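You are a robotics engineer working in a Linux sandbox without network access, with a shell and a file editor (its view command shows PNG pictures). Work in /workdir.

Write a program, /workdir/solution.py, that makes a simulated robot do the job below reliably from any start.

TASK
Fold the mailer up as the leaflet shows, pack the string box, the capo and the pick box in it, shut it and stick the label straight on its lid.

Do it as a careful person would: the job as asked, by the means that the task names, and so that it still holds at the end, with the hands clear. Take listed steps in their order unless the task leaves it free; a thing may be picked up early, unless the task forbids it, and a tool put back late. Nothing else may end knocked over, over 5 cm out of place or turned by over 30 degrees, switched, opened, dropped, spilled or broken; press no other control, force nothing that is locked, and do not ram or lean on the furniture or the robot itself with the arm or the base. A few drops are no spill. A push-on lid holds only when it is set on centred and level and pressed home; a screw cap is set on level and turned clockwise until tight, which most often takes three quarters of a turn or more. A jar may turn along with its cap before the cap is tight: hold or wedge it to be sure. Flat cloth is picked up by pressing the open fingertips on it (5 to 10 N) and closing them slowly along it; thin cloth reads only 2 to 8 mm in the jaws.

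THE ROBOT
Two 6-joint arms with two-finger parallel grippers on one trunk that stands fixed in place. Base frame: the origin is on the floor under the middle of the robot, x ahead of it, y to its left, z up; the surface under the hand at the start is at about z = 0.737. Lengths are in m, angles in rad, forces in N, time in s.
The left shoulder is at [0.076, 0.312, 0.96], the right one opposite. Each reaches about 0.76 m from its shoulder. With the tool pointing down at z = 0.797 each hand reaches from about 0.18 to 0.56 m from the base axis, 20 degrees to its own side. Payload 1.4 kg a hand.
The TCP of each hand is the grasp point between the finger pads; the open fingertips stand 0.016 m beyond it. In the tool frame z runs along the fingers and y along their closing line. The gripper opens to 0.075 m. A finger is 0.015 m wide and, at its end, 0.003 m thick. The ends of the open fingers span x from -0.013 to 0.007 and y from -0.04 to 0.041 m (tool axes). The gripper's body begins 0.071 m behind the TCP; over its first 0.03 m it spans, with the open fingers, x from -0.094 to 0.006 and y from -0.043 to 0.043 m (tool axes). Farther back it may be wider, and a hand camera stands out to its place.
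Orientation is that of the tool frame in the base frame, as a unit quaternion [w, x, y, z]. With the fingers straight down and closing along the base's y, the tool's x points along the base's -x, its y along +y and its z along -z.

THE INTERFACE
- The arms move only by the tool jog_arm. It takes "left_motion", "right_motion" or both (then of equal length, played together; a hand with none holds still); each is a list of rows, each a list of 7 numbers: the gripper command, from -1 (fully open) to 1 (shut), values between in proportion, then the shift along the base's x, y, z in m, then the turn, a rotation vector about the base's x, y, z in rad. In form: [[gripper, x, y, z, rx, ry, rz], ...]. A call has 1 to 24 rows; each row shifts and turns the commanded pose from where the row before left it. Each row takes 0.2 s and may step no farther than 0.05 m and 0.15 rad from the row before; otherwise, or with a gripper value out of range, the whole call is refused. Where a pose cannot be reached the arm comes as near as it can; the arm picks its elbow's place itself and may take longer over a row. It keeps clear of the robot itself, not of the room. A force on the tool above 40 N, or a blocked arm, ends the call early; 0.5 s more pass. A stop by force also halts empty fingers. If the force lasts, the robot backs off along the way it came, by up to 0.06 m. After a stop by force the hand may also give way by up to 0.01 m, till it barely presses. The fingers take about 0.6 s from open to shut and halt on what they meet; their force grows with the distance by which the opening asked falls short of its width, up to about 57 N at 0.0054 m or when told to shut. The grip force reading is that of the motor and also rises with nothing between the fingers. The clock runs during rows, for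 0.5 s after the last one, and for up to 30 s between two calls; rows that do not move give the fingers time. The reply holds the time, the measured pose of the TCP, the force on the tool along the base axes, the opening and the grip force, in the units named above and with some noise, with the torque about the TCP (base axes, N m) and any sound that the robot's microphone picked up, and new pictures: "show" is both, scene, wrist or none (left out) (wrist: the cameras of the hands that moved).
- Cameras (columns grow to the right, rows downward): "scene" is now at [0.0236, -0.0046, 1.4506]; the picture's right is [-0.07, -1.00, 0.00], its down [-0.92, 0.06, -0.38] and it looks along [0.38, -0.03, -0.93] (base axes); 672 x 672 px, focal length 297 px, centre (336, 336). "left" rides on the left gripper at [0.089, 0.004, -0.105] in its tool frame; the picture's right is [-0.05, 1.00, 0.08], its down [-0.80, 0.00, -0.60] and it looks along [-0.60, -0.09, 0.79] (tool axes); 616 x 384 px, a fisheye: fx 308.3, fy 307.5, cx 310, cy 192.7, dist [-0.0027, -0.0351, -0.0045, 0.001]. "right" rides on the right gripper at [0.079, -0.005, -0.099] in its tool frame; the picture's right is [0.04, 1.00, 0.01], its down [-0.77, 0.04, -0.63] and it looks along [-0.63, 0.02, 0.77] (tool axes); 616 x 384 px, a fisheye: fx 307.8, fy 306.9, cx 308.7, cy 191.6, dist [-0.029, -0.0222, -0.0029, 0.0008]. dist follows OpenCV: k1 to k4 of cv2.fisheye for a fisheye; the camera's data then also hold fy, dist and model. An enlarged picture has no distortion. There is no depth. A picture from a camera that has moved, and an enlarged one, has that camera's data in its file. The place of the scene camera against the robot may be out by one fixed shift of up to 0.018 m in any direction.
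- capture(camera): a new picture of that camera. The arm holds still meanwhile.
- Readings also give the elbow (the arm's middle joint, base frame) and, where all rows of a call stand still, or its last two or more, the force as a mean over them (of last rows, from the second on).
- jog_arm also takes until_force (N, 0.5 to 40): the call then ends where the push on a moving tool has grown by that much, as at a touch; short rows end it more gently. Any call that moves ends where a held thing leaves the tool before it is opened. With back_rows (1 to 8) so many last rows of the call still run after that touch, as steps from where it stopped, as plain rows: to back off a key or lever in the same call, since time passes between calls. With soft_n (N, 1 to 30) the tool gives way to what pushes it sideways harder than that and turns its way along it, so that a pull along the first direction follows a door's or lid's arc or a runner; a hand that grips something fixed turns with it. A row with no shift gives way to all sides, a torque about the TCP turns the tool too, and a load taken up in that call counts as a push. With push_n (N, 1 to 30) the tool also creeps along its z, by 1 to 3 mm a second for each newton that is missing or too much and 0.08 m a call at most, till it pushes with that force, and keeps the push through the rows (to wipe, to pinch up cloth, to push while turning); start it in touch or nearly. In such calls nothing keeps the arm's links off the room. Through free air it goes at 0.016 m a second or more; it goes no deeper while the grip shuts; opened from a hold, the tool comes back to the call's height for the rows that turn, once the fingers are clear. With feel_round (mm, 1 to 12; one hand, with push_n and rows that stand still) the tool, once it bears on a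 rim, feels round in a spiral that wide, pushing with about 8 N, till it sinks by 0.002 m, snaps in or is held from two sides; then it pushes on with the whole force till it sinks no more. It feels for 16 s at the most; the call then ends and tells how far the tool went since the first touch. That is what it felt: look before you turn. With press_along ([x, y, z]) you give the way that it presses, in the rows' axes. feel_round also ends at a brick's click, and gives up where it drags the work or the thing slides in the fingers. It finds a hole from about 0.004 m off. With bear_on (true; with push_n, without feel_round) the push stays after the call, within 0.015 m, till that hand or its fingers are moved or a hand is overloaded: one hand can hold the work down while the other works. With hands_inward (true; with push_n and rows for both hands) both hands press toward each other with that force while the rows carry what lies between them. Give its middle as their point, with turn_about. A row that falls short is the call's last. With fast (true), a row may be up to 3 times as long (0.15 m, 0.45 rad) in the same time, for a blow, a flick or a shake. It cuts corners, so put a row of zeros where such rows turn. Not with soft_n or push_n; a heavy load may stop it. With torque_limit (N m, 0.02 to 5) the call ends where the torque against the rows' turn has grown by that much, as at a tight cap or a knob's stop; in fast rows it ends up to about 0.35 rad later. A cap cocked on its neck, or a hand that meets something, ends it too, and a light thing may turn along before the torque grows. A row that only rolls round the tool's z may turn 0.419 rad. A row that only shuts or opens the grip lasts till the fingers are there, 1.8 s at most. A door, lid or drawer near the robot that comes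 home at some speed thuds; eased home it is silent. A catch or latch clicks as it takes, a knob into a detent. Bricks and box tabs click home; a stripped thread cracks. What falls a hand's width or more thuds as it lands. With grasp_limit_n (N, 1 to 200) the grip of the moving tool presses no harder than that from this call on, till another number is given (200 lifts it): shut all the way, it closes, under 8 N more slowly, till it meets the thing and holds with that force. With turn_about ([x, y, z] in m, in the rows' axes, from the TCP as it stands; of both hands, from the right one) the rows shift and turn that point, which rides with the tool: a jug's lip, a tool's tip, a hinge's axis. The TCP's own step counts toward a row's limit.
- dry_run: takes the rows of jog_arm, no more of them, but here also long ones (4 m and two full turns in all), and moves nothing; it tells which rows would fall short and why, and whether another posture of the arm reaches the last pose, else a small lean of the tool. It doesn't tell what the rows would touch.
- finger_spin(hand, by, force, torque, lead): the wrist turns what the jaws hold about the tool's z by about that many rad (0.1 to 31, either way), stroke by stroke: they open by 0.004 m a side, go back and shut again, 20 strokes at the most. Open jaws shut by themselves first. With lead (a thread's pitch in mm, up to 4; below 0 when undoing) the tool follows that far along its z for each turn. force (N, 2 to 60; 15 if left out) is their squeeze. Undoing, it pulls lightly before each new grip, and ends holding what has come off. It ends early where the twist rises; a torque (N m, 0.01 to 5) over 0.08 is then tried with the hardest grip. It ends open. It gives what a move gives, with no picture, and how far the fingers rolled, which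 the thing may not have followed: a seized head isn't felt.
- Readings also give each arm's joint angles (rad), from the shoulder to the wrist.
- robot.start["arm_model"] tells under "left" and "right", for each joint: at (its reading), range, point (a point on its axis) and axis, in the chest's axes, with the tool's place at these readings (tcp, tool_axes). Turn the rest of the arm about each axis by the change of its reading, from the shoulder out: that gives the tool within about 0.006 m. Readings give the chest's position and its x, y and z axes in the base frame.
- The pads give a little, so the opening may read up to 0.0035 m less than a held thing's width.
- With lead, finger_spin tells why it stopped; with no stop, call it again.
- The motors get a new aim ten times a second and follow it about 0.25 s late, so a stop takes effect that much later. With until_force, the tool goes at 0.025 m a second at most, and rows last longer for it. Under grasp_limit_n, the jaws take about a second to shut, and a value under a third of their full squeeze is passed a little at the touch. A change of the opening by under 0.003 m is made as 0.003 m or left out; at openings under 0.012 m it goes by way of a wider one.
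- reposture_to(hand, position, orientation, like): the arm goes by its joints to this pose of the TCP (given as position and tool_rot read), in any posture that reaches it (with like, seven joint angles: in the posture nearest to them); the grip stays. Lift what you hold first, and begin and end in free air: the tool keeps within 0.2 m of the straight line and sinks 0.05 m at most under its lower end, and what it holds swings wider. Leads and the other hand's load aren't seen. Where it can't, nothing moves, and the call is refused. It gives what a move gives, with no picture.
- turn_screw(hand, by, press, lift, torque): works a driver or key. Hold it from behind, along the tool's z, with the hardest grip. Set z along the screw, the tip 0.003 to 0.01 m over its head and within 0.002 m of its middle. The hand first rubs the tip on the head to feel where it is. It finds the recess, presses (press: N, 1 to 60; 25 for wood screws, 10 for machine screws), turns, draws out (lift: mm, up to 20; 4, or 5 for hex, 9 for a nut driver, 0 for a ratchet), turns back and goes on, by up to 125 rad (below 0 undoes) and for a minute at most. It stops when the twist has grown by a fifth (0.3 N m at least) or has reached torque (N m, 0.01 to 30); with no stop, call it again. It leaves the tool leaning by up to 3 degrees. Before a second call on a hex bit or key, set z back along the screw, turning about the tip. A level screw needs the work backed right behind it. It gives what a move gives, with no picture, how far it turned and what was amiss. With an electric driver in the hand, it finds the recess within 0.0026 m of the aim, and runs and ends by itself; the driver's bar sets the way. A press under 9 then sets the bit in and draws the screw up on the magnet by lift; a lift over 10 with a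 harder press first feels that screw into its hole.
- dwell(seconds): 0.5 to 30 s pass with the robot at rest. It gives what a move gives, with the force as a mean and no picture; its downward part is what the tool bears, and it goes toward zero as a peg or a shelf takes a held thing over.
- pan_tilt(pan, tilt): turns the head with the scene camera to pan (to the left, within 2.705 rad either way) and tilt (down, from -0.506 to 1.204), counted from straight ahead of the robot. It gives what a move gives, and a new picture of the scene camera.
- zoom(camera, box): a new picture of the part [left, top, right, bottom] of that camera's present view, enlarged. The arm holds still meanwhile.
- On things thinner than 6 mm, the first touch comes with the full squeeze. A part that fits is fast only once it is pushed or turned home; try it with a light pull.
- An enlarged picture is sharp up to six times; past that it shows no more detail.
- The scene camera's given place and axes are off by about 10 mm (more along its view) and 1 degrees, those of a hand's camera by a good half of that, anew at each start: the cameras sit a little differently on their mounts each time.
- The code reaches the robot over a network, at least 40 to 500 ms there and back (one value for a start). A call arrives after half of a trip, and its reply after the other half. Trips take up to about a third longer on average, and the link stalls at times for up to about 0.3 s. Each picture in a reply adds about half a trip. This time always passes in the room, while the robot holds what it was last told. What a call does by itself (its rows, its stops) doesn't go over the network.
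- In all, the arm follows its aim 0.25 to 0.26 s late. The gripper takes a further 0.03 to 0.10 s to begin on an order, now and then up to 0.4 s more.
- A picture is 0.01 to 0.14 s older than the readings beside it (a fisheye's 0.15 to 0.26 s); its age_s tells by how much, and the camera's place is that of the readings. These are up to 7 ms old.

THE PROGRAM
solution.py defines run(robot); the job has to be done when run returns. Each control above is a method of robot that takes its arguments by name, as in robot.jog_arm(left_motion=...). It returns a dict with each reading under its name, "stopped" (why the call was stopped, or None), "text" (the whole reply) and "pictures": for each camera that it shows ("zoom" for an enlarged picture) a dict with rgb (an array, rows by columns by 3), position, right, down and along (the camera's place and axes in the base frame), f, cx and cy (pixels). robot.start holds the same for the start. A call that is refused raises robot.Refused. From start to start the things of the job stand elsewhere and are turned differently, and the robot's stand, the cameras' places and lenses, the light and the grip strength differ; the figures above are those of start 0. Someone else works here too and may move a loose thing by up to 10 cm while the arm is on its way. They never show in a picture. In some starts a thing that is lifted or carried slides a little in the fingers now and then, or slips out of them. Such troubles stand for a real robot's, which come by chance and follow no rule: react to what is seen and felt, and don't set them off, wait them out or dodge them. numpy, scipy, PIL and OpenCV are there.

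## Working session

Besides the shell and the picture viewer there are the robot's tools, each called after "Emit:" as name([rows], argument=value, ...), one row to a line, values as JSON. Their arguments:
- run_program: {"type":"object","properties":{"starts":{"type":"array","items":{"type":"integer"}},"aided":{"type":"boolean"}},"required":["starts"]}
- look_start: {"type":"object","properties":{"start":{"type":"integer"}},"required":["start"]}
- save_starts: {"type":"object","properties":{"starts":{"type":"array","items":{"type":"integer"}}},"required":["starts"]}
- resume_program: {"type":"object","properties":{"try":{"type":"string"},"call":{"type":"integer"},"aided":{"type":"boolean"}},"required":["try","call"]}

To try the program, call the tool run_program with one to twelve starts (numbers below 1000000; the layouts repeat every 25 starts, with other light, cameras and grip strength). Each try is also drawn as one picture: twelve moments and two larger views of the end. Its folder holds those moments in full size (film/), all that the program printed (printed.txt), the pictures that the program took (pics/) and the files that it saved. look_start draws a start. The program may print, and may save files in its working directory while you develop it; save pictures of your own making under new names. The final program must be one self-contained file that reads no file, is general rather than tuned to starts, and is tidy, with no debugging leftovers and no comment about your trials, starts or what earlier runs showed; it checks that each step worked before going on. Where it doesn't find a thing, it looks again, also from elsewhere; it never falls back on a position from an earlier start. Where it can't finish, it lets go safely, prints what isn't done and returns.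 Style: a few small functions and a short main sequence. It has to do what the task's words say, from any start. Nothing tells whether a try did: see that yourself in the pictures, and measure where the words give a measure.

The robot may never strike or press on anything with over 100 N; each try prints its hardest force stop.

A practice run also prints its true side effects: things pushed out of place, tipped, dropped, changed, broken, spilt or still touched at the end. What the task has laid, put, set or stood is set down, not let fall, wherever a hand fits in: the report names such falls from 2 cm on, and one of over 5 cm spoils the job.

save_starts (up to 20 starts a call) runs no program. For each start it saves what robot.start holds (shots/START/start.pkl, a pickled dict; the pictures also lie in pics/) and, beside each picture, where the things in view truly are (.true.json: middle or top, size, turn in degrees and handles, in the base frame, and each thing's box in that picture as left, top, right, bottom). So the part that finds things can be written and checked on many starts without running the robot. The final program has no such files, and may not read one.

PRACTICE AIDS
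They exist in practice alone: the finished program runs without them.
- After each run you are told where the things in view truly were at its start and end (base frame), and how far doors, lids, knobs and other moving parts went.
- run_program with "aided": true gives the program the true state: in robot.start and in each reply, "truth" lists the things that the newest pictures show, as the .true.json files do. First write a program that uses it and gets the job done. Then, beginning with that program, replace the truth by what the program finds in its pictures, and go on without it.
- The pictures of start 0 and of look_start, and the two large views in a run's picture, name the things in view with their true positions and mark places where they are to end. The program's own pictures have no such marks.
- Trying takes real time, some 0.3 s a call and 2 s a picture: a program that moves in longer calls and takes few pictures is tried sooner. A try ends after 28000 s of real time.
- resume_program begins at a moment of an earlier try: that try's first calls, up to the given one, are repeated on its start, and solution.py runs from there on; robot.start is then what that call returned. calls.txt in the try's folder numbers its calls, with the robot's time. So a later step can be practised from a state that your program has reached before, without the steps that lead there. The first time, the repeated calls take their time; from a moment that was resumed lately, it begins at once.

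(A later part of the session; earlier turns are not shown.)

```bash
cd /workdir && ls && wc src/*.py dev/dbg.py && cat src/d_world.py
```

```text
allmock
data
dev
ed.py
evall
m.py
mk.py
mo
mont.py
old
pics
runs
shots
solution.py
src
start0
tr
    74    326   2170 src/a_geo.py
    84    637   4450 src/b_model.py
   156   1193   8383 src/c_arm.py
   379   2737  21089 src/d_world.py
   289   1891  15778 src/e_rig.py
   189   1433  10870 src/f_find.py
   281   1893  13817 src/g_hold.py
   195   1411  10777 src/h_walls.py
   143    984   8129 src/i_sides.py
    94    554   4564 src/j_pack.py
   132    823   6640 src/k_lid.py
    85    435   4006 src/l_label.py
    42    200   1815 src/m_main.py
   238   1060  14853 dev/dbg.py
  2381  15577 127341 total
# ---------------------------------------------------------------- what the pictures tell

def hand_blocks(gap):
    """Corners of the convex blocks that make up a hand, from the point between the fingertips (m)."""
    def block(*slices):
        return A([(x, y, z) for z, xs, ys in slices for x in xs for y in ys]) / 1000
    g = gap * 500
    return [block((0, (-6, 7), (s * g, s * (g + 2.5))), (-20, (-21, 7), (s * g, s * (g + 6))),
                  (-72, (-80, 7), (s * g, s * (g + 26))), (-87, (-90, 7), (s * g, s * (g + 26)))) for s in (1, -1)] + [
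        block((-85, (-93, 9), (-max(45, g + 28), max(45, g + 28))), (-112, (-93, 9), (-45, 45))),
        block((-112, (-75, -9), (-33, 33)), (-215, (-75, -9), (-33, 33))),
        block((-140, (-12, -10), (-7, 7)), (-152, (-12, -10), (-7, 7)), (-120, (85, 87), (-7, 7)), (-135, (95, 97), (-7, 7))),
        block((-108, (70, 112), (-22, 22)), (-152, (70, 112), (-22, 22)))]


HAND_CORNERS, CORNER_SPREAD = (np.concatenate(hand_blocks(gap))[np.r_[8:16, 24:64]] for gap in (0, 0.075))
CORNER_SPREAD = (CORNER_SPREAD - HAND_CORNERS) / 0.075
WIDE = 16, 10, 6, 4, 2.5, 2         # how far an edge is sought in each round of a fit, in pixels


class Outline(NamedTuple):
    """Edge samples in a picture: number, pixel, outward normal, offset from the card's middle plane, and whether a cut face shows."""
    k: np.ndarray
    uv: np.ndarray
    n: np.ndarray
    lift: np.ndarray
    cut: np.ndarray


class World:
    """A running estimate, with its covariance, of the arms' and cameras' errors and of the mailer's state."""

    OFFSET = {"left": slice(0, 6), "right": slice(6, 12)}           # joint offsets
    PLAY = {"left": slice(12, 18), "right": slice(18, 24)}          # the joints' play in the newest picture
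    MOUNT = {"left": slice(24, 30), "right": slice(30, 36), "scene": slice(36, 42)}
    BOX = slice(42, 48)                                             # x, y, z, two tilts, yaw
    PLACE = [42, 43, 47]                                            # x, y, yaw
    STAND = {"left": slice(48, 54), "right": slice(54, 60)}         # shift and turn of a whole arm
    FOLDS = slice(60, 60 + len(CREASES))
    SLIDES = np.eye(FOLDS.stop)[PLACE] * [[0.001], [0.001], [0.005]]        # the mailer's least moves on the table
    HOME = {"left": A([0.4, 0.28, 0.8]), "right": A([0.4, -0.28, 0.8])}     # where the readings are truest

    def __init__(self, arms):
        self.arms, self.locked = arms, {}       # the angles of the creases that cannot move any more
        joints, mount, stand = rad([0.5, 0.5, 0.5, 2, 2, 2.2]), [0.004, 0.004, 0.008] + [0.007] * 3, [0.0025] * 3 + [0.005, 0.005, 0]
        spread = np.r_[joints, joints, np.zeros(12), mount, mount, 0.012, 0.012, 0.018, [0.015] * 3, np.zeros(6), stand, stand, np.zeros(len(CREASES))]
        self.x, ties = np.zeros(len(spread)), np.eye(len(spread))
        for hand, arm in arms.items():
            q = arm.inverse(self.HOME[hand], DOWN)
            p, _, points, axes = arm.forward(q)
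            lever = np.cross(axes, points - p).T
            ties[self.STAND[hand], self.OFFSET[hand]][:3] = lever
            self.x[self.STAND[hand]] = [*(lever @ arm.sag(q)), -0.0035 * SIDE[hand], -0.011, 0]
        self.P = ties * (spread ** 2 + 1e-12) @ ties.T

    def reset(self, index, value, spread):
        self.x[index] = value
        self.P[index, :] = self.P[:, index] = 0
        k = np.arange(len(self.x))[index]
        self.P[k, k] = np.square(spread) + 1e-12

    def loosen(self, shift=0.004, turn=2.0):
        """Allow for the mailer having slid on the table."""
        self.P[self.PLACE, self.PLACE] += A([shift, shift, rad(turn)]) ** 2

    def expect(self, **degrees):
        self.x = self.x + self.bending(**{name: angle - self.angle(name) for name, angle in degrees.items()})

    def fix(self, **degrees):
        self.expect(**degrees)
        self.locked.update(degrees)

    def angle(self, name):
        return float(np.degrees(self.x[self.FOLDS][CREASES.index(name)]))

    def box(self, x=None):
        b = (self.x if x is None else x)[self.BOX]
        return rot([0, 0, b[5]]) @ rot([b[3], b[4], 0]), b[:3].copy()

    def place(self):
        return self.x[self.PLACE]

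    def panels(self, x=None):
        return fold((self.x if x is None else x)[self.FOLDS], *self.box(x))

    def card(self, without=(), stages=6, **degrees):
        """Points all over the mailer with these crease angles, and at some stages on the way there."""
        now = self.x[self.FOLDS]
        later = [rad(degrees[name]) if name in degrees else angle for name, angle in zip(CREASES, now)]
        return np.concatenate([PANEL_POINTS[name] @ R.T + t for angles in np.linspace(later, now, stages if degrees else 1)
                               for name, (R, t) in fold(angles, *self.box()).items() if name not in without])

    def true_pose(self, hand, q, p, R, x=None, bend=None):
        """Where something that rides on a hand truly is, given where the readings put it."""
        x = self.x if x is None else x
        arm = self.arms[hand]
        p0, R0 = arm.forward(q)[:2]
        p1, R1 = arm.forward(q + x[self.OFFSET[hand]] + x[self.PLAY[hand]] + (arm.sag(q) if bend is None else bend))[:2]
        home, shift, turn = self.HOME[hand], x[self.STAND[hand]][:3], rot(x[self.STAND[hand]][3:])
        return home + shift + turn @ (p1 + R1 @ R0.T @ (p - p0) - home), turn @ R1 @ R0.T @ R

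    def joints_for(self, hand, p, R, force):
        """The joint commands that bring the fingertips to true poses and make them press, but for the arm's weight."""
        home, shift, turn = self.HOME[hand], self.x[self.STAND[hand]][:3], rot(self.x[self.STAND[hand]][3:])
        q = self.arms[hand].inverse(home + (p - home - shift) @ turn, turn.T @ R)
        return q + self.arms[hand].give(q, force) - self.x[self.OFFSET[hand]]

    def aim(self, view, x=None):
        """Put a picture's camera where it truly was."""
        x = self.x if x is None else x
        p, R = view.told
        if view.name in HANDS:
            p, R = self.true_pose(view.name, view.q[view.name], p, R, x, view.bend)
        mount = x[self.MOUNT[view.name]]
        view.p, view.R = p + R @ mount[:3], R @ rot(mount[3:])
        return view

    def update(self, measure, active, weigh):
        """One step of an iterated Kalman filter; self.prior holds the belief before the measurement."""
        x0, P0 = self.prior
        miss = measure(self.x)
        J = np.zeros((len(miss), len(x0)))
        for k in active:
            J[:, k] = (measure(self.x + 1e-5 * (np.arange(len(x0)) == k)) - miss) / 1e-5
        step = np.zeros(len(x0))
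        for _ in range(5):
            Jw = J.T * weigh(miss + J @ step)
            P = np.linalg.solve(np.eye(len(x0)) + P0 @ Jw @ J, P0)
            step = x0 - self.x - P @ Jw @ (miss + J @ (x0 - self.x))
        self.x, self.P = self.x + step, (P + P.T) / 2
        return miss + J @ step

    def free(self, *slices):
        """The numbers in these parts of the state that are not known exactly."""
        k = np.concatenate([np.arange(len(self.x))[s] for s in slices])
        return k[np.diag(self.prior[1])[k] > 1e-10]

    def edges(self, x=None):
        """Points, directions and outward normals of the edge samples, and their panels' normals."""
        moves = list(self.panels(x).values())
        R, t = A([m[0] for m in moves])[EDGE_PANEL], A([m[1] for m in moves])[EDGE_PANEL]
        way = np.einsum("nij,nj->ni", R, EDGE_WAY)
        return np.einsum("nij,nj->ni", R, EDGE_POINT) + t, way, np.cross(way, R[:, :, 2]), R[:, :, 2]

    def card_along(self, origin, X):
        """For the rays from origin through X: how far along (X is at 1) they first meet a panel."""
        best = np.full(len(X), np.inf)
        for name, (R, t) in self.panels().items():
            o, d = (origin - t) @ R, (X - origin) @ R
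            s = (CARD / 2000 - o[2]) / np.where(np.abs(d[:, 2]) < 1e-9, 1e-9, d[:, 2])
            hit, poly = (o[:2] + s[:, None] * d[:, :2]) * 1000, A(PANELS[name][3], float)
            a, b = poly[None], np.roll(poly, -1, 0)[None]
            u, v = hit[:, :1], hit[:, 1:]
            crossed = ((a[..., 1] > v) != (b[..., 1] > v)) & (
                u < a[..., 0] + (v - a[..., 1]) * (b[..., 0] - a[..., 0]) / (b[..., 1] - a[..., 1] + 1e-9))
            best = np.where((crossed.sum(1) % 2 == 1) & (s > 0) & (s < best), s, best)
        return best

    def hand_mask(self, view):
        """The pixels of a picture that the hands and wrists may cover."""
        mask = np.zeros(view.rgb.shape[:2], np.uint8)
        for hand in HANDS:
            points = self.arms[hand].forward(view.q[hand] + self.x[self.OFFSET[hand]])[2] + self.x[self.STAND[hand]][:3]
            p, R = self.true_pose(hand, view.q[hand], *view.tools[hand])
            blocks = [p + b @ R.T for b in hand_blocks(view.gap[hand])[:3 if hand == view.name else None]]
            if hand != view.name:
                cube = A([(x, y, z) for x in (-1, 1) for y in (-1, 1) for z in (-1, 1)]) * 0.036
                blocks += [np.r_[points[j] + cube, points[j + 1] + cube] for j in (2, 3, 4)]
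            for b in blocks:
                if (((b - view.p) @ view.R[:, 2]) > 0.005).all():
                    uv = np.clip(view.project(b), -5000, 5000)
                    cv2.fillConvexPoly(mask, cv2.convexHull(uv.astype(np.int32)), 1)
        return cv2.dilate(mask, np.ones((7, 7), np.uint8))

    def outline_in(self, view):
        """The mailer's edge samples that a picture shows: those against the room and the cut faces that look at the camera."""
        X, way, out, normal = self.edges()
        uv = self.aim(view).project(X)
        along = unit(view.project(X + way * 1e-3) - uv + 1e-9)
        n = np.c_[along[:, 1], -along[:, 0]]
        n *= np.sign(((view.project(X + out * 1e-3) - uv) * n).sum(1) + 1e-9)[:, None]
        sight, reach = unit(view.p - X), np.linalg.norm(view.p - X, axis=1)
        facing, end_on = (normal * sight).sum(1), (out * sight).sum(1)
        cut = ~EDGE_CREASE & (end_on > 0.55) & (X[:, 2] > self.box()[1][2] + 0.007)
        lift = np.where(end_on > 0, -1 * EDGE_CREASE, 1) * np.sign(facing) * CARD / 2000
        if view.hands is None:
            view.hands = self.hand_mask(view)
        k = np.flatnonzero(view.sees(uv) & (sample(view.hands, uv) == 0))
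        beyond = view.p + view.ray(uv[k] + n[k] * 0.003 * view.f[0] / reach[k, None])
        k = k[cut[k] | (np.abs(facing[k]) > 0.12) & (self.card_along(view.p, beyond) == np.inf)]
        k = k[(1 - self.card_along(view.p, X[k] - out[k] * 1e-3 * ~cut[k, None])) * reach[k] < 0.004]
        return Outline(k, view.project(X[k] + normal[k] * lift[k, None]), n[k], lift[k, None], cut[k])

    def see(self, view, reaches=WIDE[1:], turn=0.0):
        """Fit the mailer's outline to a picture; tells whether most of it was found."""
        own = [self.MOUNT[view.name]]
        if view.name in HANDS:
            self.reset(self.PLAY[view.name], 0, rad([0.15, 0.08, 0.08, 0.2, 0.15, 0.3]))
            own += [self.OFFSET[view.name], self.STAND[view.name], self.PLAY[view.name]]
        self.prior = self.x.copy(), self.P.copy()
        active = self.free(*own, self.BOX, self.FOLDS)
        self.x[own[0]][3:] += turn
        for reach in reaches:
            k, uv, n, lift, cut = self.outline_in(view)
            s = np.arange(-reach, reach + 0.1, 0.25)
            strength = view.edge_strength(uv + n * s[:, None, None], n, cut)
            best = strength.argmax(0)
            found = (strength.max(0) > 0.1) & (best > 0) & (best < len(s) - 1)
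            target = uv + n * (s[best] - 0.2 * ~cut)[:, None]

            def measure(x):
                X, _, _, normal = self.edges(x)
                return ((self.aim(view, x).project(X[k] + normal[k] * lift) - target) * n).sum(1)[found]
            miss = self.update(measure, active, lambda r: 0.5 / (1 + (r / (reach / 3)) ** 2) ** 2)
        found[found] = np.abs(miss) < 1.3
        view.marks, view.share = (uv, found), found.sum() / max(len(k), 40)
        if view.share < 0.55:
            self.x, self.P = self.prior
        self.aim(view)
        return view.share >= 0.55

    def search_turn(self, view):
        """The turn of a camera that best lays the mailer's outline on the picture."""
        (uv, n), brown, options = self.outline_in(view)[1:3], cv2.GaussianBlur(view.cues[0], (0, 0), 2), []
        shifts = np.stack(np.meshgrid(*[np.arange(-42, 43, 3)] * 2), -1).reshape(-1, 1, 2)
        for roll in rad(np.arange(-6, 7, 2)):
            rolled = view.project(view.p + view.ray(uv) @ rot(view.R[:, 2] * roll))
            score = np.clip(sample(brown, rolled + shifts - 4 * n) - sample(brown, rolled + shifts + 4 * n), 0, 0.35).sum(1)
            du, dv = shifts[score.argmax(), 0] / view.f
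            options.append((score.max(), dv, -du, -roll))
        return A(max(options)[1:])

    def sketch(self, view):
        """The mailer's faces, creases and cut edges as a picture would show them, at half its size."""
        canvas, shapes = np.zeros(view.clues.shape, np.uint8), [SIDES[name] @ R.T + t for name, (R, t) in self.panels().items()]
        eye = self.aim(view).p
        for name, shape in sorted(zip(PANELS, shapes), key=lambda s: (3 * s[1][..., 2] - np.linalg.norm(s[1] - eye, axis=-1)).mean()):
            lines, bent, slots = np.int32(view.project(shape) * 8 - 3.5), SIDE_BENT[name], 4 * len(SLOTS) * (name == "floor")
            cv2.fillPoly(canvas, [lines[slots:, 0].copy()], (255, 0, 0), cv2.LINE_AA, 4)
            cv2.polylines(canvas, list(lines[bent]), False, (160, 255, 0), 1, cv2.LINE_AA, 4)
            cv2.polylines(canvas, list(lines[~bent]), False, (160, 0, 255), 1, cv2.LINE_AA, 4)
        return canvas

    def scores(self, view, changes):
        """How well the mailer fits a picture after each of these changes to the state."""
        if view.hands is None:
            view.hands = self.hand_mask(self.aim(view))
        clues, start, scores = view.clues * (view.hands[::2, ::2, None] == 0), self.x, []
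        for change in changes:
            self.x = start + change
            scores.append(np.vdot(self.sketch(view).astype(np.float32), clues) / 255)
        self.x = start
        return A(scores)

    def search(self, view, changes, price=0.0):
        """Make the best of these changes; each has its price."""
        self.x = self.x + changes[(self.scores(view, changes) - price).argmax()]

    def likely_slides(self, view, far):
        """A few unlike moves on the table, of up to so many mm, after which the mailer fits a picture well."""
        slides = A(list(product(*[range(-far, far + 1, 20)] * 2, range(-150, 151, 30))))
        scores = self.scores(view, slides @ self.SLIDES)
        for _ in range(6):
            best = slides[scores.argmax()]
            scores[np.abs(slides - best).max(1) < 35] = -np.inf
            yield best @ self.SLIDES

    def nudge(self, view, ways, scales):
        """Search along each of these ways through the state in turn, in ever finer steps."""
        for scale, way in product(scales, ways):
            steps = np.arange(-4, 5) * scale
            self.search(view, np.outer(steps, way), 0.5 * np.abs(steps))

    def bending(self, **degrees):
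        """The change of the state that bends these creases by so much."""
        return np.r_[np.zeros(self.FOLDS.start), rad([degrees.get(name, 0) for name in CREASES])]

    def search_folds(self, view, choices):
        """Of the angles to choose from for each crease, take those that best fit a picture."""
        bends = A(list(product(*choices.values()))) - [self.angle(name) for name in choices]
        self.search(view, [self.bending(**dict(zip(choices, bend))) for bend in bends], 0.2 * np.abs(bends).sum(1))

    def raised(self):
        return [name for name, (R, t) in self.panels().items() if (PANEL_POINTS[name] @ R[2] + t[2]).max() > self.box()[1][2] + 0.007]

    def bend_to(self, view, searches, slides, scales):
        """Fit the raised panels to a picture near their angles, after choosing from the angles that the searches hold."""
        for choices in searches:
            self.search_folds(view, choices)
        loose = [name for name in self.raised() if name not in self.locked]
        bends = [self.bending(**{name: 1}) for name in loose] + [
            self.bending(**{a: 1, b: -1.4}) for a, b in (("back", "lid"), ("outerL", "topL"), ("outerR", "topR")) if a in loose]
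        self.nudge(view, [*bends, *slides], scales)

    def find(self, view, *searches, slides=()):
        """Find the mailer near its place, or near where one of these slides takes it."""
        self.expect(**self.locked)
        start, found = self.x, []
        for slide, folds_first in product([0, *slides], (False, True)):
            self.x = start + slide
            if folds_first:
                self.bend_to(view, searches, [], (5,))
            self.nudge(view, self.SLIDES, (8, 4, 2, 1))
            self.bend_to(view, searches, self.SLIDES / 2, (5, 2, 1))
            found, self.x = found + [self.x - start], start
        self.search(view, found)
        self.reset(self.FOLDS, self.x[self.FOLDS], rad(1.5) * np.isin(CREASES, self.raised()))
        self.loosen()
        return self.see(view, WIDE[3:])

    def see_fingertips(self, views):
        """Tie a hand's camera to its open fingertips, from those pictures that show them against the card."""
        view = views[-1]
        p, R = view.tools[view.name]
        tips = A([p + R @ [0.0065, s * (view.gap[view.name] / 2 + 0.002), 0] for s in (-1, 1)])

        def predict(x):
            mount = x[self.MOUNT[view.name]]
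            view.p, view.R = view.told[0] + view.told[1] @ mount[:3], view.told[1] @ rot(mount[3:])
            return view.project(tips)
        found = []
        for uv in predict(self.x):
            window = uv + A([(du, dv) for du in (-22, 0, 22) for dv in (-22, 0, 22)])
            clear = [v for v in views if (self.card_along(self.aim(v).p, v.p + v.ray(window)) < np.inf).all()]
            found.append(np.median([find_fingertip(v.rgb, uv) for v in clear], axis=0) if clear else [np.nan] * 2)
        found = A(found)
        use = ~np.isnan(found)
        self.prior = self.x.copy(), self.P.copy()
        self.update(lambda x: (predict(x) - found)[use], self.free(self.MOUNT[view.name]), lambda r: 2 / (1 + (r / 8) ** 2))
        return use.all()


def find_fingertip(rgb, uv):
    """The top of the dark finger near uv, seen against card."""
    u, v = np.round(uv).astype(int) - 22
    crop = rgb[v:v + 52, u:u + 44].astype(np.float32)
    red = cv2.resize(cv2.GaussianBlur(crop[..., 0] * 1.5 - crop[..., 2], (0, 0), 0.6), None, fx=4, fy=4, interpolation=cv2.INTER_CUBIC)
    dark = red < (np.percentile(red[-40:], 10) + np.median(red[:40])) / 2
    _, labels, stats, _ = cv2.connectedComponentsWithStats(dark.astype(np.uint8))
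    rows, cols = np.nonzero(labels == 1 + stats[1:, cv2.CC_STAT_AREA].argmax())
    return A([u + (cols[rows < rows.min() + 5].mean() + 0.5) / 4 - 0.5, v + rows.min() / 4 - 0.5])


class View(Camera):
    """A picture together with the robot's readings at that moment."""

    def __init__(self, picture, name, readings, arms):
        super().__init__(picture)
        self.name, self.told, self.hands = name, (self.p, self.R), None
        self.q = {h: A(readings[h + "_joint angles"])[JOINTS] for h in HANDS}
        self.gap = {h: readings[h + "_finger_gap"] for h in HANDS}
        self.tools = {h: read_pose(readings, h) for h in HANDS}
        self.bend = arms[name].sag(self.q[name]) if name in HANDS else None

    @cached_property
    def cues(self):
        return brownness(self.rgb), flutes(self.rgb)

    @cached_property
    def clues(self):
        """How much each pixel, at half the picture's size, speaks for or against a face of card, a crease and a cut edge."""
        brown, light = self.cues[0], np.log(cv2.GaussianBlur(self.rgb.astype(np.float32), (0, 0), 0.8) + 20)
        glare = np.exp(2 * np.clip(light[..., 0] - np.percentile(light[..., 0], 35) - 0.2, 0, 0.4))      # it bleaches the card
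        card = (brown - np.percentile(brown, 40)) * glare - 0.14
        fine = cv2.GaussianBlur(np.abs(light - cv2.GaussianBlur(light, (0, 0), 2)).sum(2), (0, 0), 1.8) + 1e-3
        fine = np.log(fine / np.median(fine))
        clues = np.stack([np.clip(card * 6, -0.5, 0.5), np.clip(fine - 0.5, -0.5, 0.7), np.clip(fine - 1.4, -1, 1.6)], -1)
        return cv2.resize(clues, None, fx=0.5, fy=0.5, interpolation=cv2.INTER_AREA)

    def edge_strength(self, uv, n, cut):
        """How much the picture looks like the card's edge at these pixels: dark flutes for a cut face, else a step from brown."""
        brown, dark = self.cues
        return np.where(cut, 2 * sample(dark, uv), sample(brown, uv - n) - sample(brown, uv + n))


def read_pose(readings, hand):
    R = Rotation.from_quat(np.roll(readings[hand + "_tool_rot"], -1)).as_matrix()
    return A(readings[hand + "_position"]) + R @ TIP, R
```

```bash
cd /workdir && cat src/f_find.py
```

```text
# ---------------------------------------------------------------- finding things

TABLE = 0.74        # the table's height, to within 0.015 m
LABEL_HEIGHT = 0.0744
# The things to pack: size, and weights of log red, green and blue whose least sum marks the colour.
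ITEMS = {"string box": ((0.086, 0.043, 0.020), [(1, -1, 0), (0.6, 0, -0.6)]),
         "pick box": ((0.055, 0.038, 0.020), [(-1, 1, 0), (0, 1, -1)]),
         "capo": ((0.070, 0.040, 0.022), [(-1, 0, 1), (0, -1, 1)])}
NAME_FIELD = A([0.885, 0.455])      # the share of their length and width that the white field on top takes up


def rectangle(length, width, n=8):
    """Points along a rectangle's sides and their outward normals."""
    s = (np.arange(n) + 0.5) / n - 0.5
    rows = A([(length * (a / 2 + b * t), width * (b / 2 + a * t), 0, a, b, 0) for a, b in ((1, 0), (0, 1), (-1, 0), (0, -1)) for t in s])
    return rows[:, :3], rows[:, 3:]


def search_outline(view, image, outline, near, within, yaws, step=0.005):
    """Score, place and yaw where a level outline, within (x, y) of a point, best matches steps down in an image."""
    grid = np.stack(np.meshgrid(np.arange(-0.1, 1.2, step), np.arange(-0.9, 1.1, step), near[2:], indexing="ij"), -1)[:, :, 0]
    uv = view.project(grid)
    slope = np.stack(np.gradient(cv2.GaussianBlur(sample(image, uv), (0, 0), 1.2)), -1) * view.sees(uv)[..., None]
    slope = (slope / (np.linalg.norm(slope, axis=-1, keepdims=True) + 0.03)).astype(np.float32)
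    allowed = (np.abs(grid - near)[..., :2] < within).all(-1)
    n, found = int(np.linalg.norm(outline[0], axis=1).max() / step) + 1, []
    for yaw in yaws:
        points, normals = (a @ rot(UP * yaw).T[:, :2] for a in outline)
        kernel = np.zeros((2 * n + 1, 2 * n + 1, 2), np.float32)
        np.add.at(kernel, tuple((np.round(points / step).astype(int) + n).T), -normals / len(points))
        score = sum(cv2.filter2D(slope[..., k], -1, kernel[..., k]) for k in (0, 1)) * allowed
        found.append((score.max(), grid.reshape(-1, 3)[score.argmax()], yaw))
    return max(found, key=lambda f: f[0])


def find_rectangles(view, image, size, centre, far):
    """The level rectangles of about this size, around centre and at its height, that are bright in an image; the plainest first."""
    step = max(far / 400, size[1] / 100)
    grid = centre + np.stack(np.meshgrid(*[np.arange(-far, far, step)] * 2, 0), -1)[:, :, 0]
    uv, found = view.project(grid), []
    plan = np.where(view.sees(uv), sample(image, uv), image.min())
    for level in np.arange(np.percentile(image, 20), plan.max(), 0.03):
        for outline in cv2.findContours((plan > level).astype(np.uint8), cv2.RETR_LIST, cv2.CHAIN_APPROX_SIMPLE)[0]:
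            if not 0.7 < -cv2.contourArea(outline, True) * step ** 2 / np.prod(size) < 1.5:
                continue
            corner = outline.min((0, 1)) - 1
            solid = cv2.fillPoly(np.zeros(np.ptp(outline, (0, 1))[::-1] + 3, np.uint8), [outline - corner], 1)
            solid = np.argwhere(cv2.morphologyEx(solid, cv2.MORPH_OPEN, disc(size[1] / 4 / step)).T) + corner
            (x, y), (a, b), yaw = cv2.minAreaRect(solid if len(solid) else corner[None])
            sides = A([max(a, b), min(a, b), 0]) * step
            if np.abs(sides[:2] / size - 1).max() < 0.17 and len(solid) > 0.9 * (a + 0.5) * (b + 0.5):
                found.append(Block(grid[0, 0] + [x * step, y * step, 0], rot(UP * rad((yaw + 90 * (a >= b)) % 180 - 90)), sides / 2))
    groups = {tuple(k for k, b in enumerate(found) if np.linalg.norm(b.middle - a.middle) < size[1] / 2) for a in found}
    return [found[group[len(group) // 2]] for group in sorted(groups, key=len, reverse=True) if len(group) > 2]


def find_label(view, centre, far):
    return next(iter(find_rectangles(view, whiteness(view.rgb), (0.09, 0.06), centre + UP * LABEL_HEIGHT, far)), None)


def tint(name, view):
    return (np.log(view.rgb + 8.0) @ A(ITEMS[name][1]).T).min(2)


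def find_item(name, view, centre, far):
    """Find a box by the white field on its top and the colour of its rim."""
    (*size, height), colour, found = ITEMS[name][0], tint(name, view), [(0, None)]
    fields = find_rectangles(view, whiteness(view.rgb), size * NAME_FIELD, centre + UP * (height + 0.004), far)
    for (middle, axes, half), side in product(fields, (1, -1)):
        half = A([*half[:2] / NAME_FIELD, height / 2])
        middle = middle + axes @ (half * [0, 0.3 * side, -1])
        rim, out = (a @ axes.T for a in rectangle(*2 * half[:2] - 0.004))
        rim += middle - np.outer(np.sign(((view.p - middle - rim) * out).sum(1)), UP * half[2])
        tints = sample(colour, view.project(rim))
        if np.percentile(tints, 75) > 0.2:
            found.append((tints.mean(), Block(middle, axes, half)))
    return max(found, key=lambda f: f[0])[1]


def locate(rig, name, near):
    """Find a thing with the head's camera: first near a place, then all over the table, with the arms here and there."""
    find, table = find_label if name == "label" else partial(find_item, name), rig.at(0, 0) * UP
    spots = sorted(([0.52, y, 0] for y in (0.65, 0.35, 0.05, -0.25, -0.55)), key=lambda spot: abs(spot[1] - near[1]))
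    for swing, count in ((0.9, 2), (-0.4, 5), (0.9, 5), (0.3, 5)):
        rig.park(swing)
        for centre in A([near * LEVEL] + spots[:count]) + table:
            found = find(rig.close_view(centre, 0.25), centre, 0.27)
            if found:
                return found
    raise Trouble(f"the {name} is not to be seen")


def find_border(view, image, length, near, within, yaws):
    """The space beyond the line across the table, near a point, at which an image steps up."""
    line = np.outer(np.linspace(-0.5, 0.5, 41), [0, length, 0])
    _, middle, yaw = search_outline(view, image, (line, 0 * line + [-1, 0, 0]), near, within, yaws)
    return Block(middle + rot(UP * yaw) @ [0.5, 0, 0], rot(UP * yaw), A([0.5, length, 0.3]))


def note_label(rig, label):
    rig.obstacles["label"] = label
    rig.obstacles["feeder"] = Block(label.middle + label.axes @ [0.038, 0, -0.037], label.axes, A([0.06, 0.061, 0.037]))
    free = max(0.24, (label.middle - TRUNK_CORNER) @ label.axes[:, 1])
    rig.obstacles["room"] = Block(label.middle - label.axes @ [0, free + 0.5, 0], label.axes, A([1, 0.5, 0.23]))


def survey(rig):
    """Find what stands on the table, and its front edge."""
    things, middle = rig.obstacles, rig.at(0, 0)
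    note_label(rig, locate(rig, "label", middle + [0.09, -0.31, 0]))
    near = middle + [0.05, 0.33, 0]
    for name in ITEMS:
        things[name] = locate(rig, name, near)
        near = things[name].middle * LEVEL + middle * UP
    view, row = rig.close_view(near, 0.25), things["pick box"].middle - things["string box"].middle
    trays = [tray for tray in find_rectangles(view, brownness(view.rgb), (0.28, 0.17), near + UP * 0.005, 0.25) if tray.distance(near) < 0.02]
    tray = trays[0] if trays else Block(near, frame(UP, x=row), A([0.15, 0.095, 0]))
    things["tray"] = tray._replace(half=tray.half + UP * 0.005)
    view, ahead = rig.close_view(middle + [0.1, 0, 0], 0.5), things["label"].axes[:, 0]
    yaws = np.arcsin(ahead[1]) + rad(np.arange(-6, 7, 1.5))
    rig.table = find_border(view, -brownness(view.rgb), 0.8, middle - [0.17, 0, 0], (0.11, 0.01), yaws)
    things["leaflet"] = find_border(view, whiteness(view.rgb), 0.36, rig.table.middle, (0.04, 0.08), yaws)


def find_blank(rig):
    """Lay the cut pattern on the blank in the head's pictures."""
    world, cut = rig.world, ~EDGE_CREASE & ~EDGE_SLIT & (EDGE_PANEL > 0)
    outline = EDGE_POINT[cut], np.cross(EDGE_WAY[cut], UP)
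    rig.park(0.3)
    for swing in (0.9, 0.9, 0.3):
        view = rig.turn_head(0, 1.15)
        _, middle, yaw = search_outline(view, brownness(view.rgb), outline, A([0.47, 0, TABLE]), (0.28, 0.45), rad(np.arange(-270, 90, 3)))
        world.reset(world.BOX, [*middle, 0, 0, yaw], [0.03, 0.03, 0.012, 0, 0, 0.06])
        rig.obstacles.setdefault("room", Block(A([0, min(middle[1], 0) - 0.97, TABLE]), np.eye(3), A([1, 0.5, 0.3])))
        rig.park(swing)
        if world.see(rig.close_view(rig.at(0, 60), 0.29), WIDE):
            return
    raise Trouble("the flat mailer is not to be seen")


def calibrate(rig, hand):
    """Show the blank to a hand's camera from many sides, to learn where that hand truly is."""
    world, arm, poses = rig.world, rig.arms[hand], []
    for (u, v), (tilt, R) in product(((-50, 0), (50, 0), (0, 60), (0, 130)), LEANS):
        sight = R @ [-0.089, 0, 0.121]
        if tilt < 50 and sight[2] < -0.09:
            poses.append(Pose(rig.at(u, v) + sight * 0.09 / sight[2], R, OPEN))
    cost, balls = rig.rate(hand, [(0, [pose]) for pose in poses], world.card())
    poses = [pose for pose, c, room in zip(poses, cost, rig.room(balls) - RADII) if c < 0.5 and room.min() > 0.05]
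    joints = A([arm.inverse(pose.p, pose.R) for pose in poses]) * [1.5, 1, 1, 1, 1.5, 0.7]
    visited, views = [np.linalg.norm(joints - joints.mean(0), axis=1).argmin()], []
    while len(views) < 8 and len(visited) < 14:
        with suppress(Trouble):
            rig.travel({hand: poses[visited[-1]], OTHER[hand]: rig.parked(OTHER[hand])})
            view = rig.view(hand)
            if world.see(view, WIDE, world.search_turn(view)):
                views.append(view)
        apart = np.linalg.norm(joints[:, None] - joints[visited], axis=2)
        visited.append((apart.min(1) - 0.25 * apart[:, -1]).argmax())
    return len(views) > 5 and world.see_fingertips(views)


def get_bearings(rig):
    """Find everything and learn the errors of the arms and cameras, over again if the blank does not stay where it was."""
    for _ in range(3):
        rig.world = World(rig.arms)
        find_blank(rig)
        survey(rig)
        if all(calibrate(rig, hand) for hand in HANDS):
            rig.park()
            if rig.world.see(rig.close_view(rig.at(0, 60), 0.29)):
                rig.world.reset(slice(None), rig.world.x, 0)
                return survey(rig)
    raise Trouble("the cameras do not agree on where the blank lies")


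def look(rig, *searches):
    """Find the mailer again with the head's camera. Each search holds, for some creases, the angles to choose from."""
    world, start = rig.world, rig.world.x.copy()
    for far, swing in ((120, 1.2), (280, 1.2), (280, 0.6), (0, 0)):
        if world.find(rig.close_view(rig.at(0, 50, 30), 0.275), *searches):
            return
        world.x = start.copy()
        if far:
            rig.park(swing)
            view = rig.close_view(rig.at(0, 50, 30), 0.25 + far / 1000)
            walls = [{name: range(0, 101, 3)} for name in ("front", "back", "lid") if name not in world.locked and far > 200]
            world.find(view, *walls, *searches, slides=list(world.likely_slides(view, far)))
    raise Trouble("the mailer is not to be made out")
```

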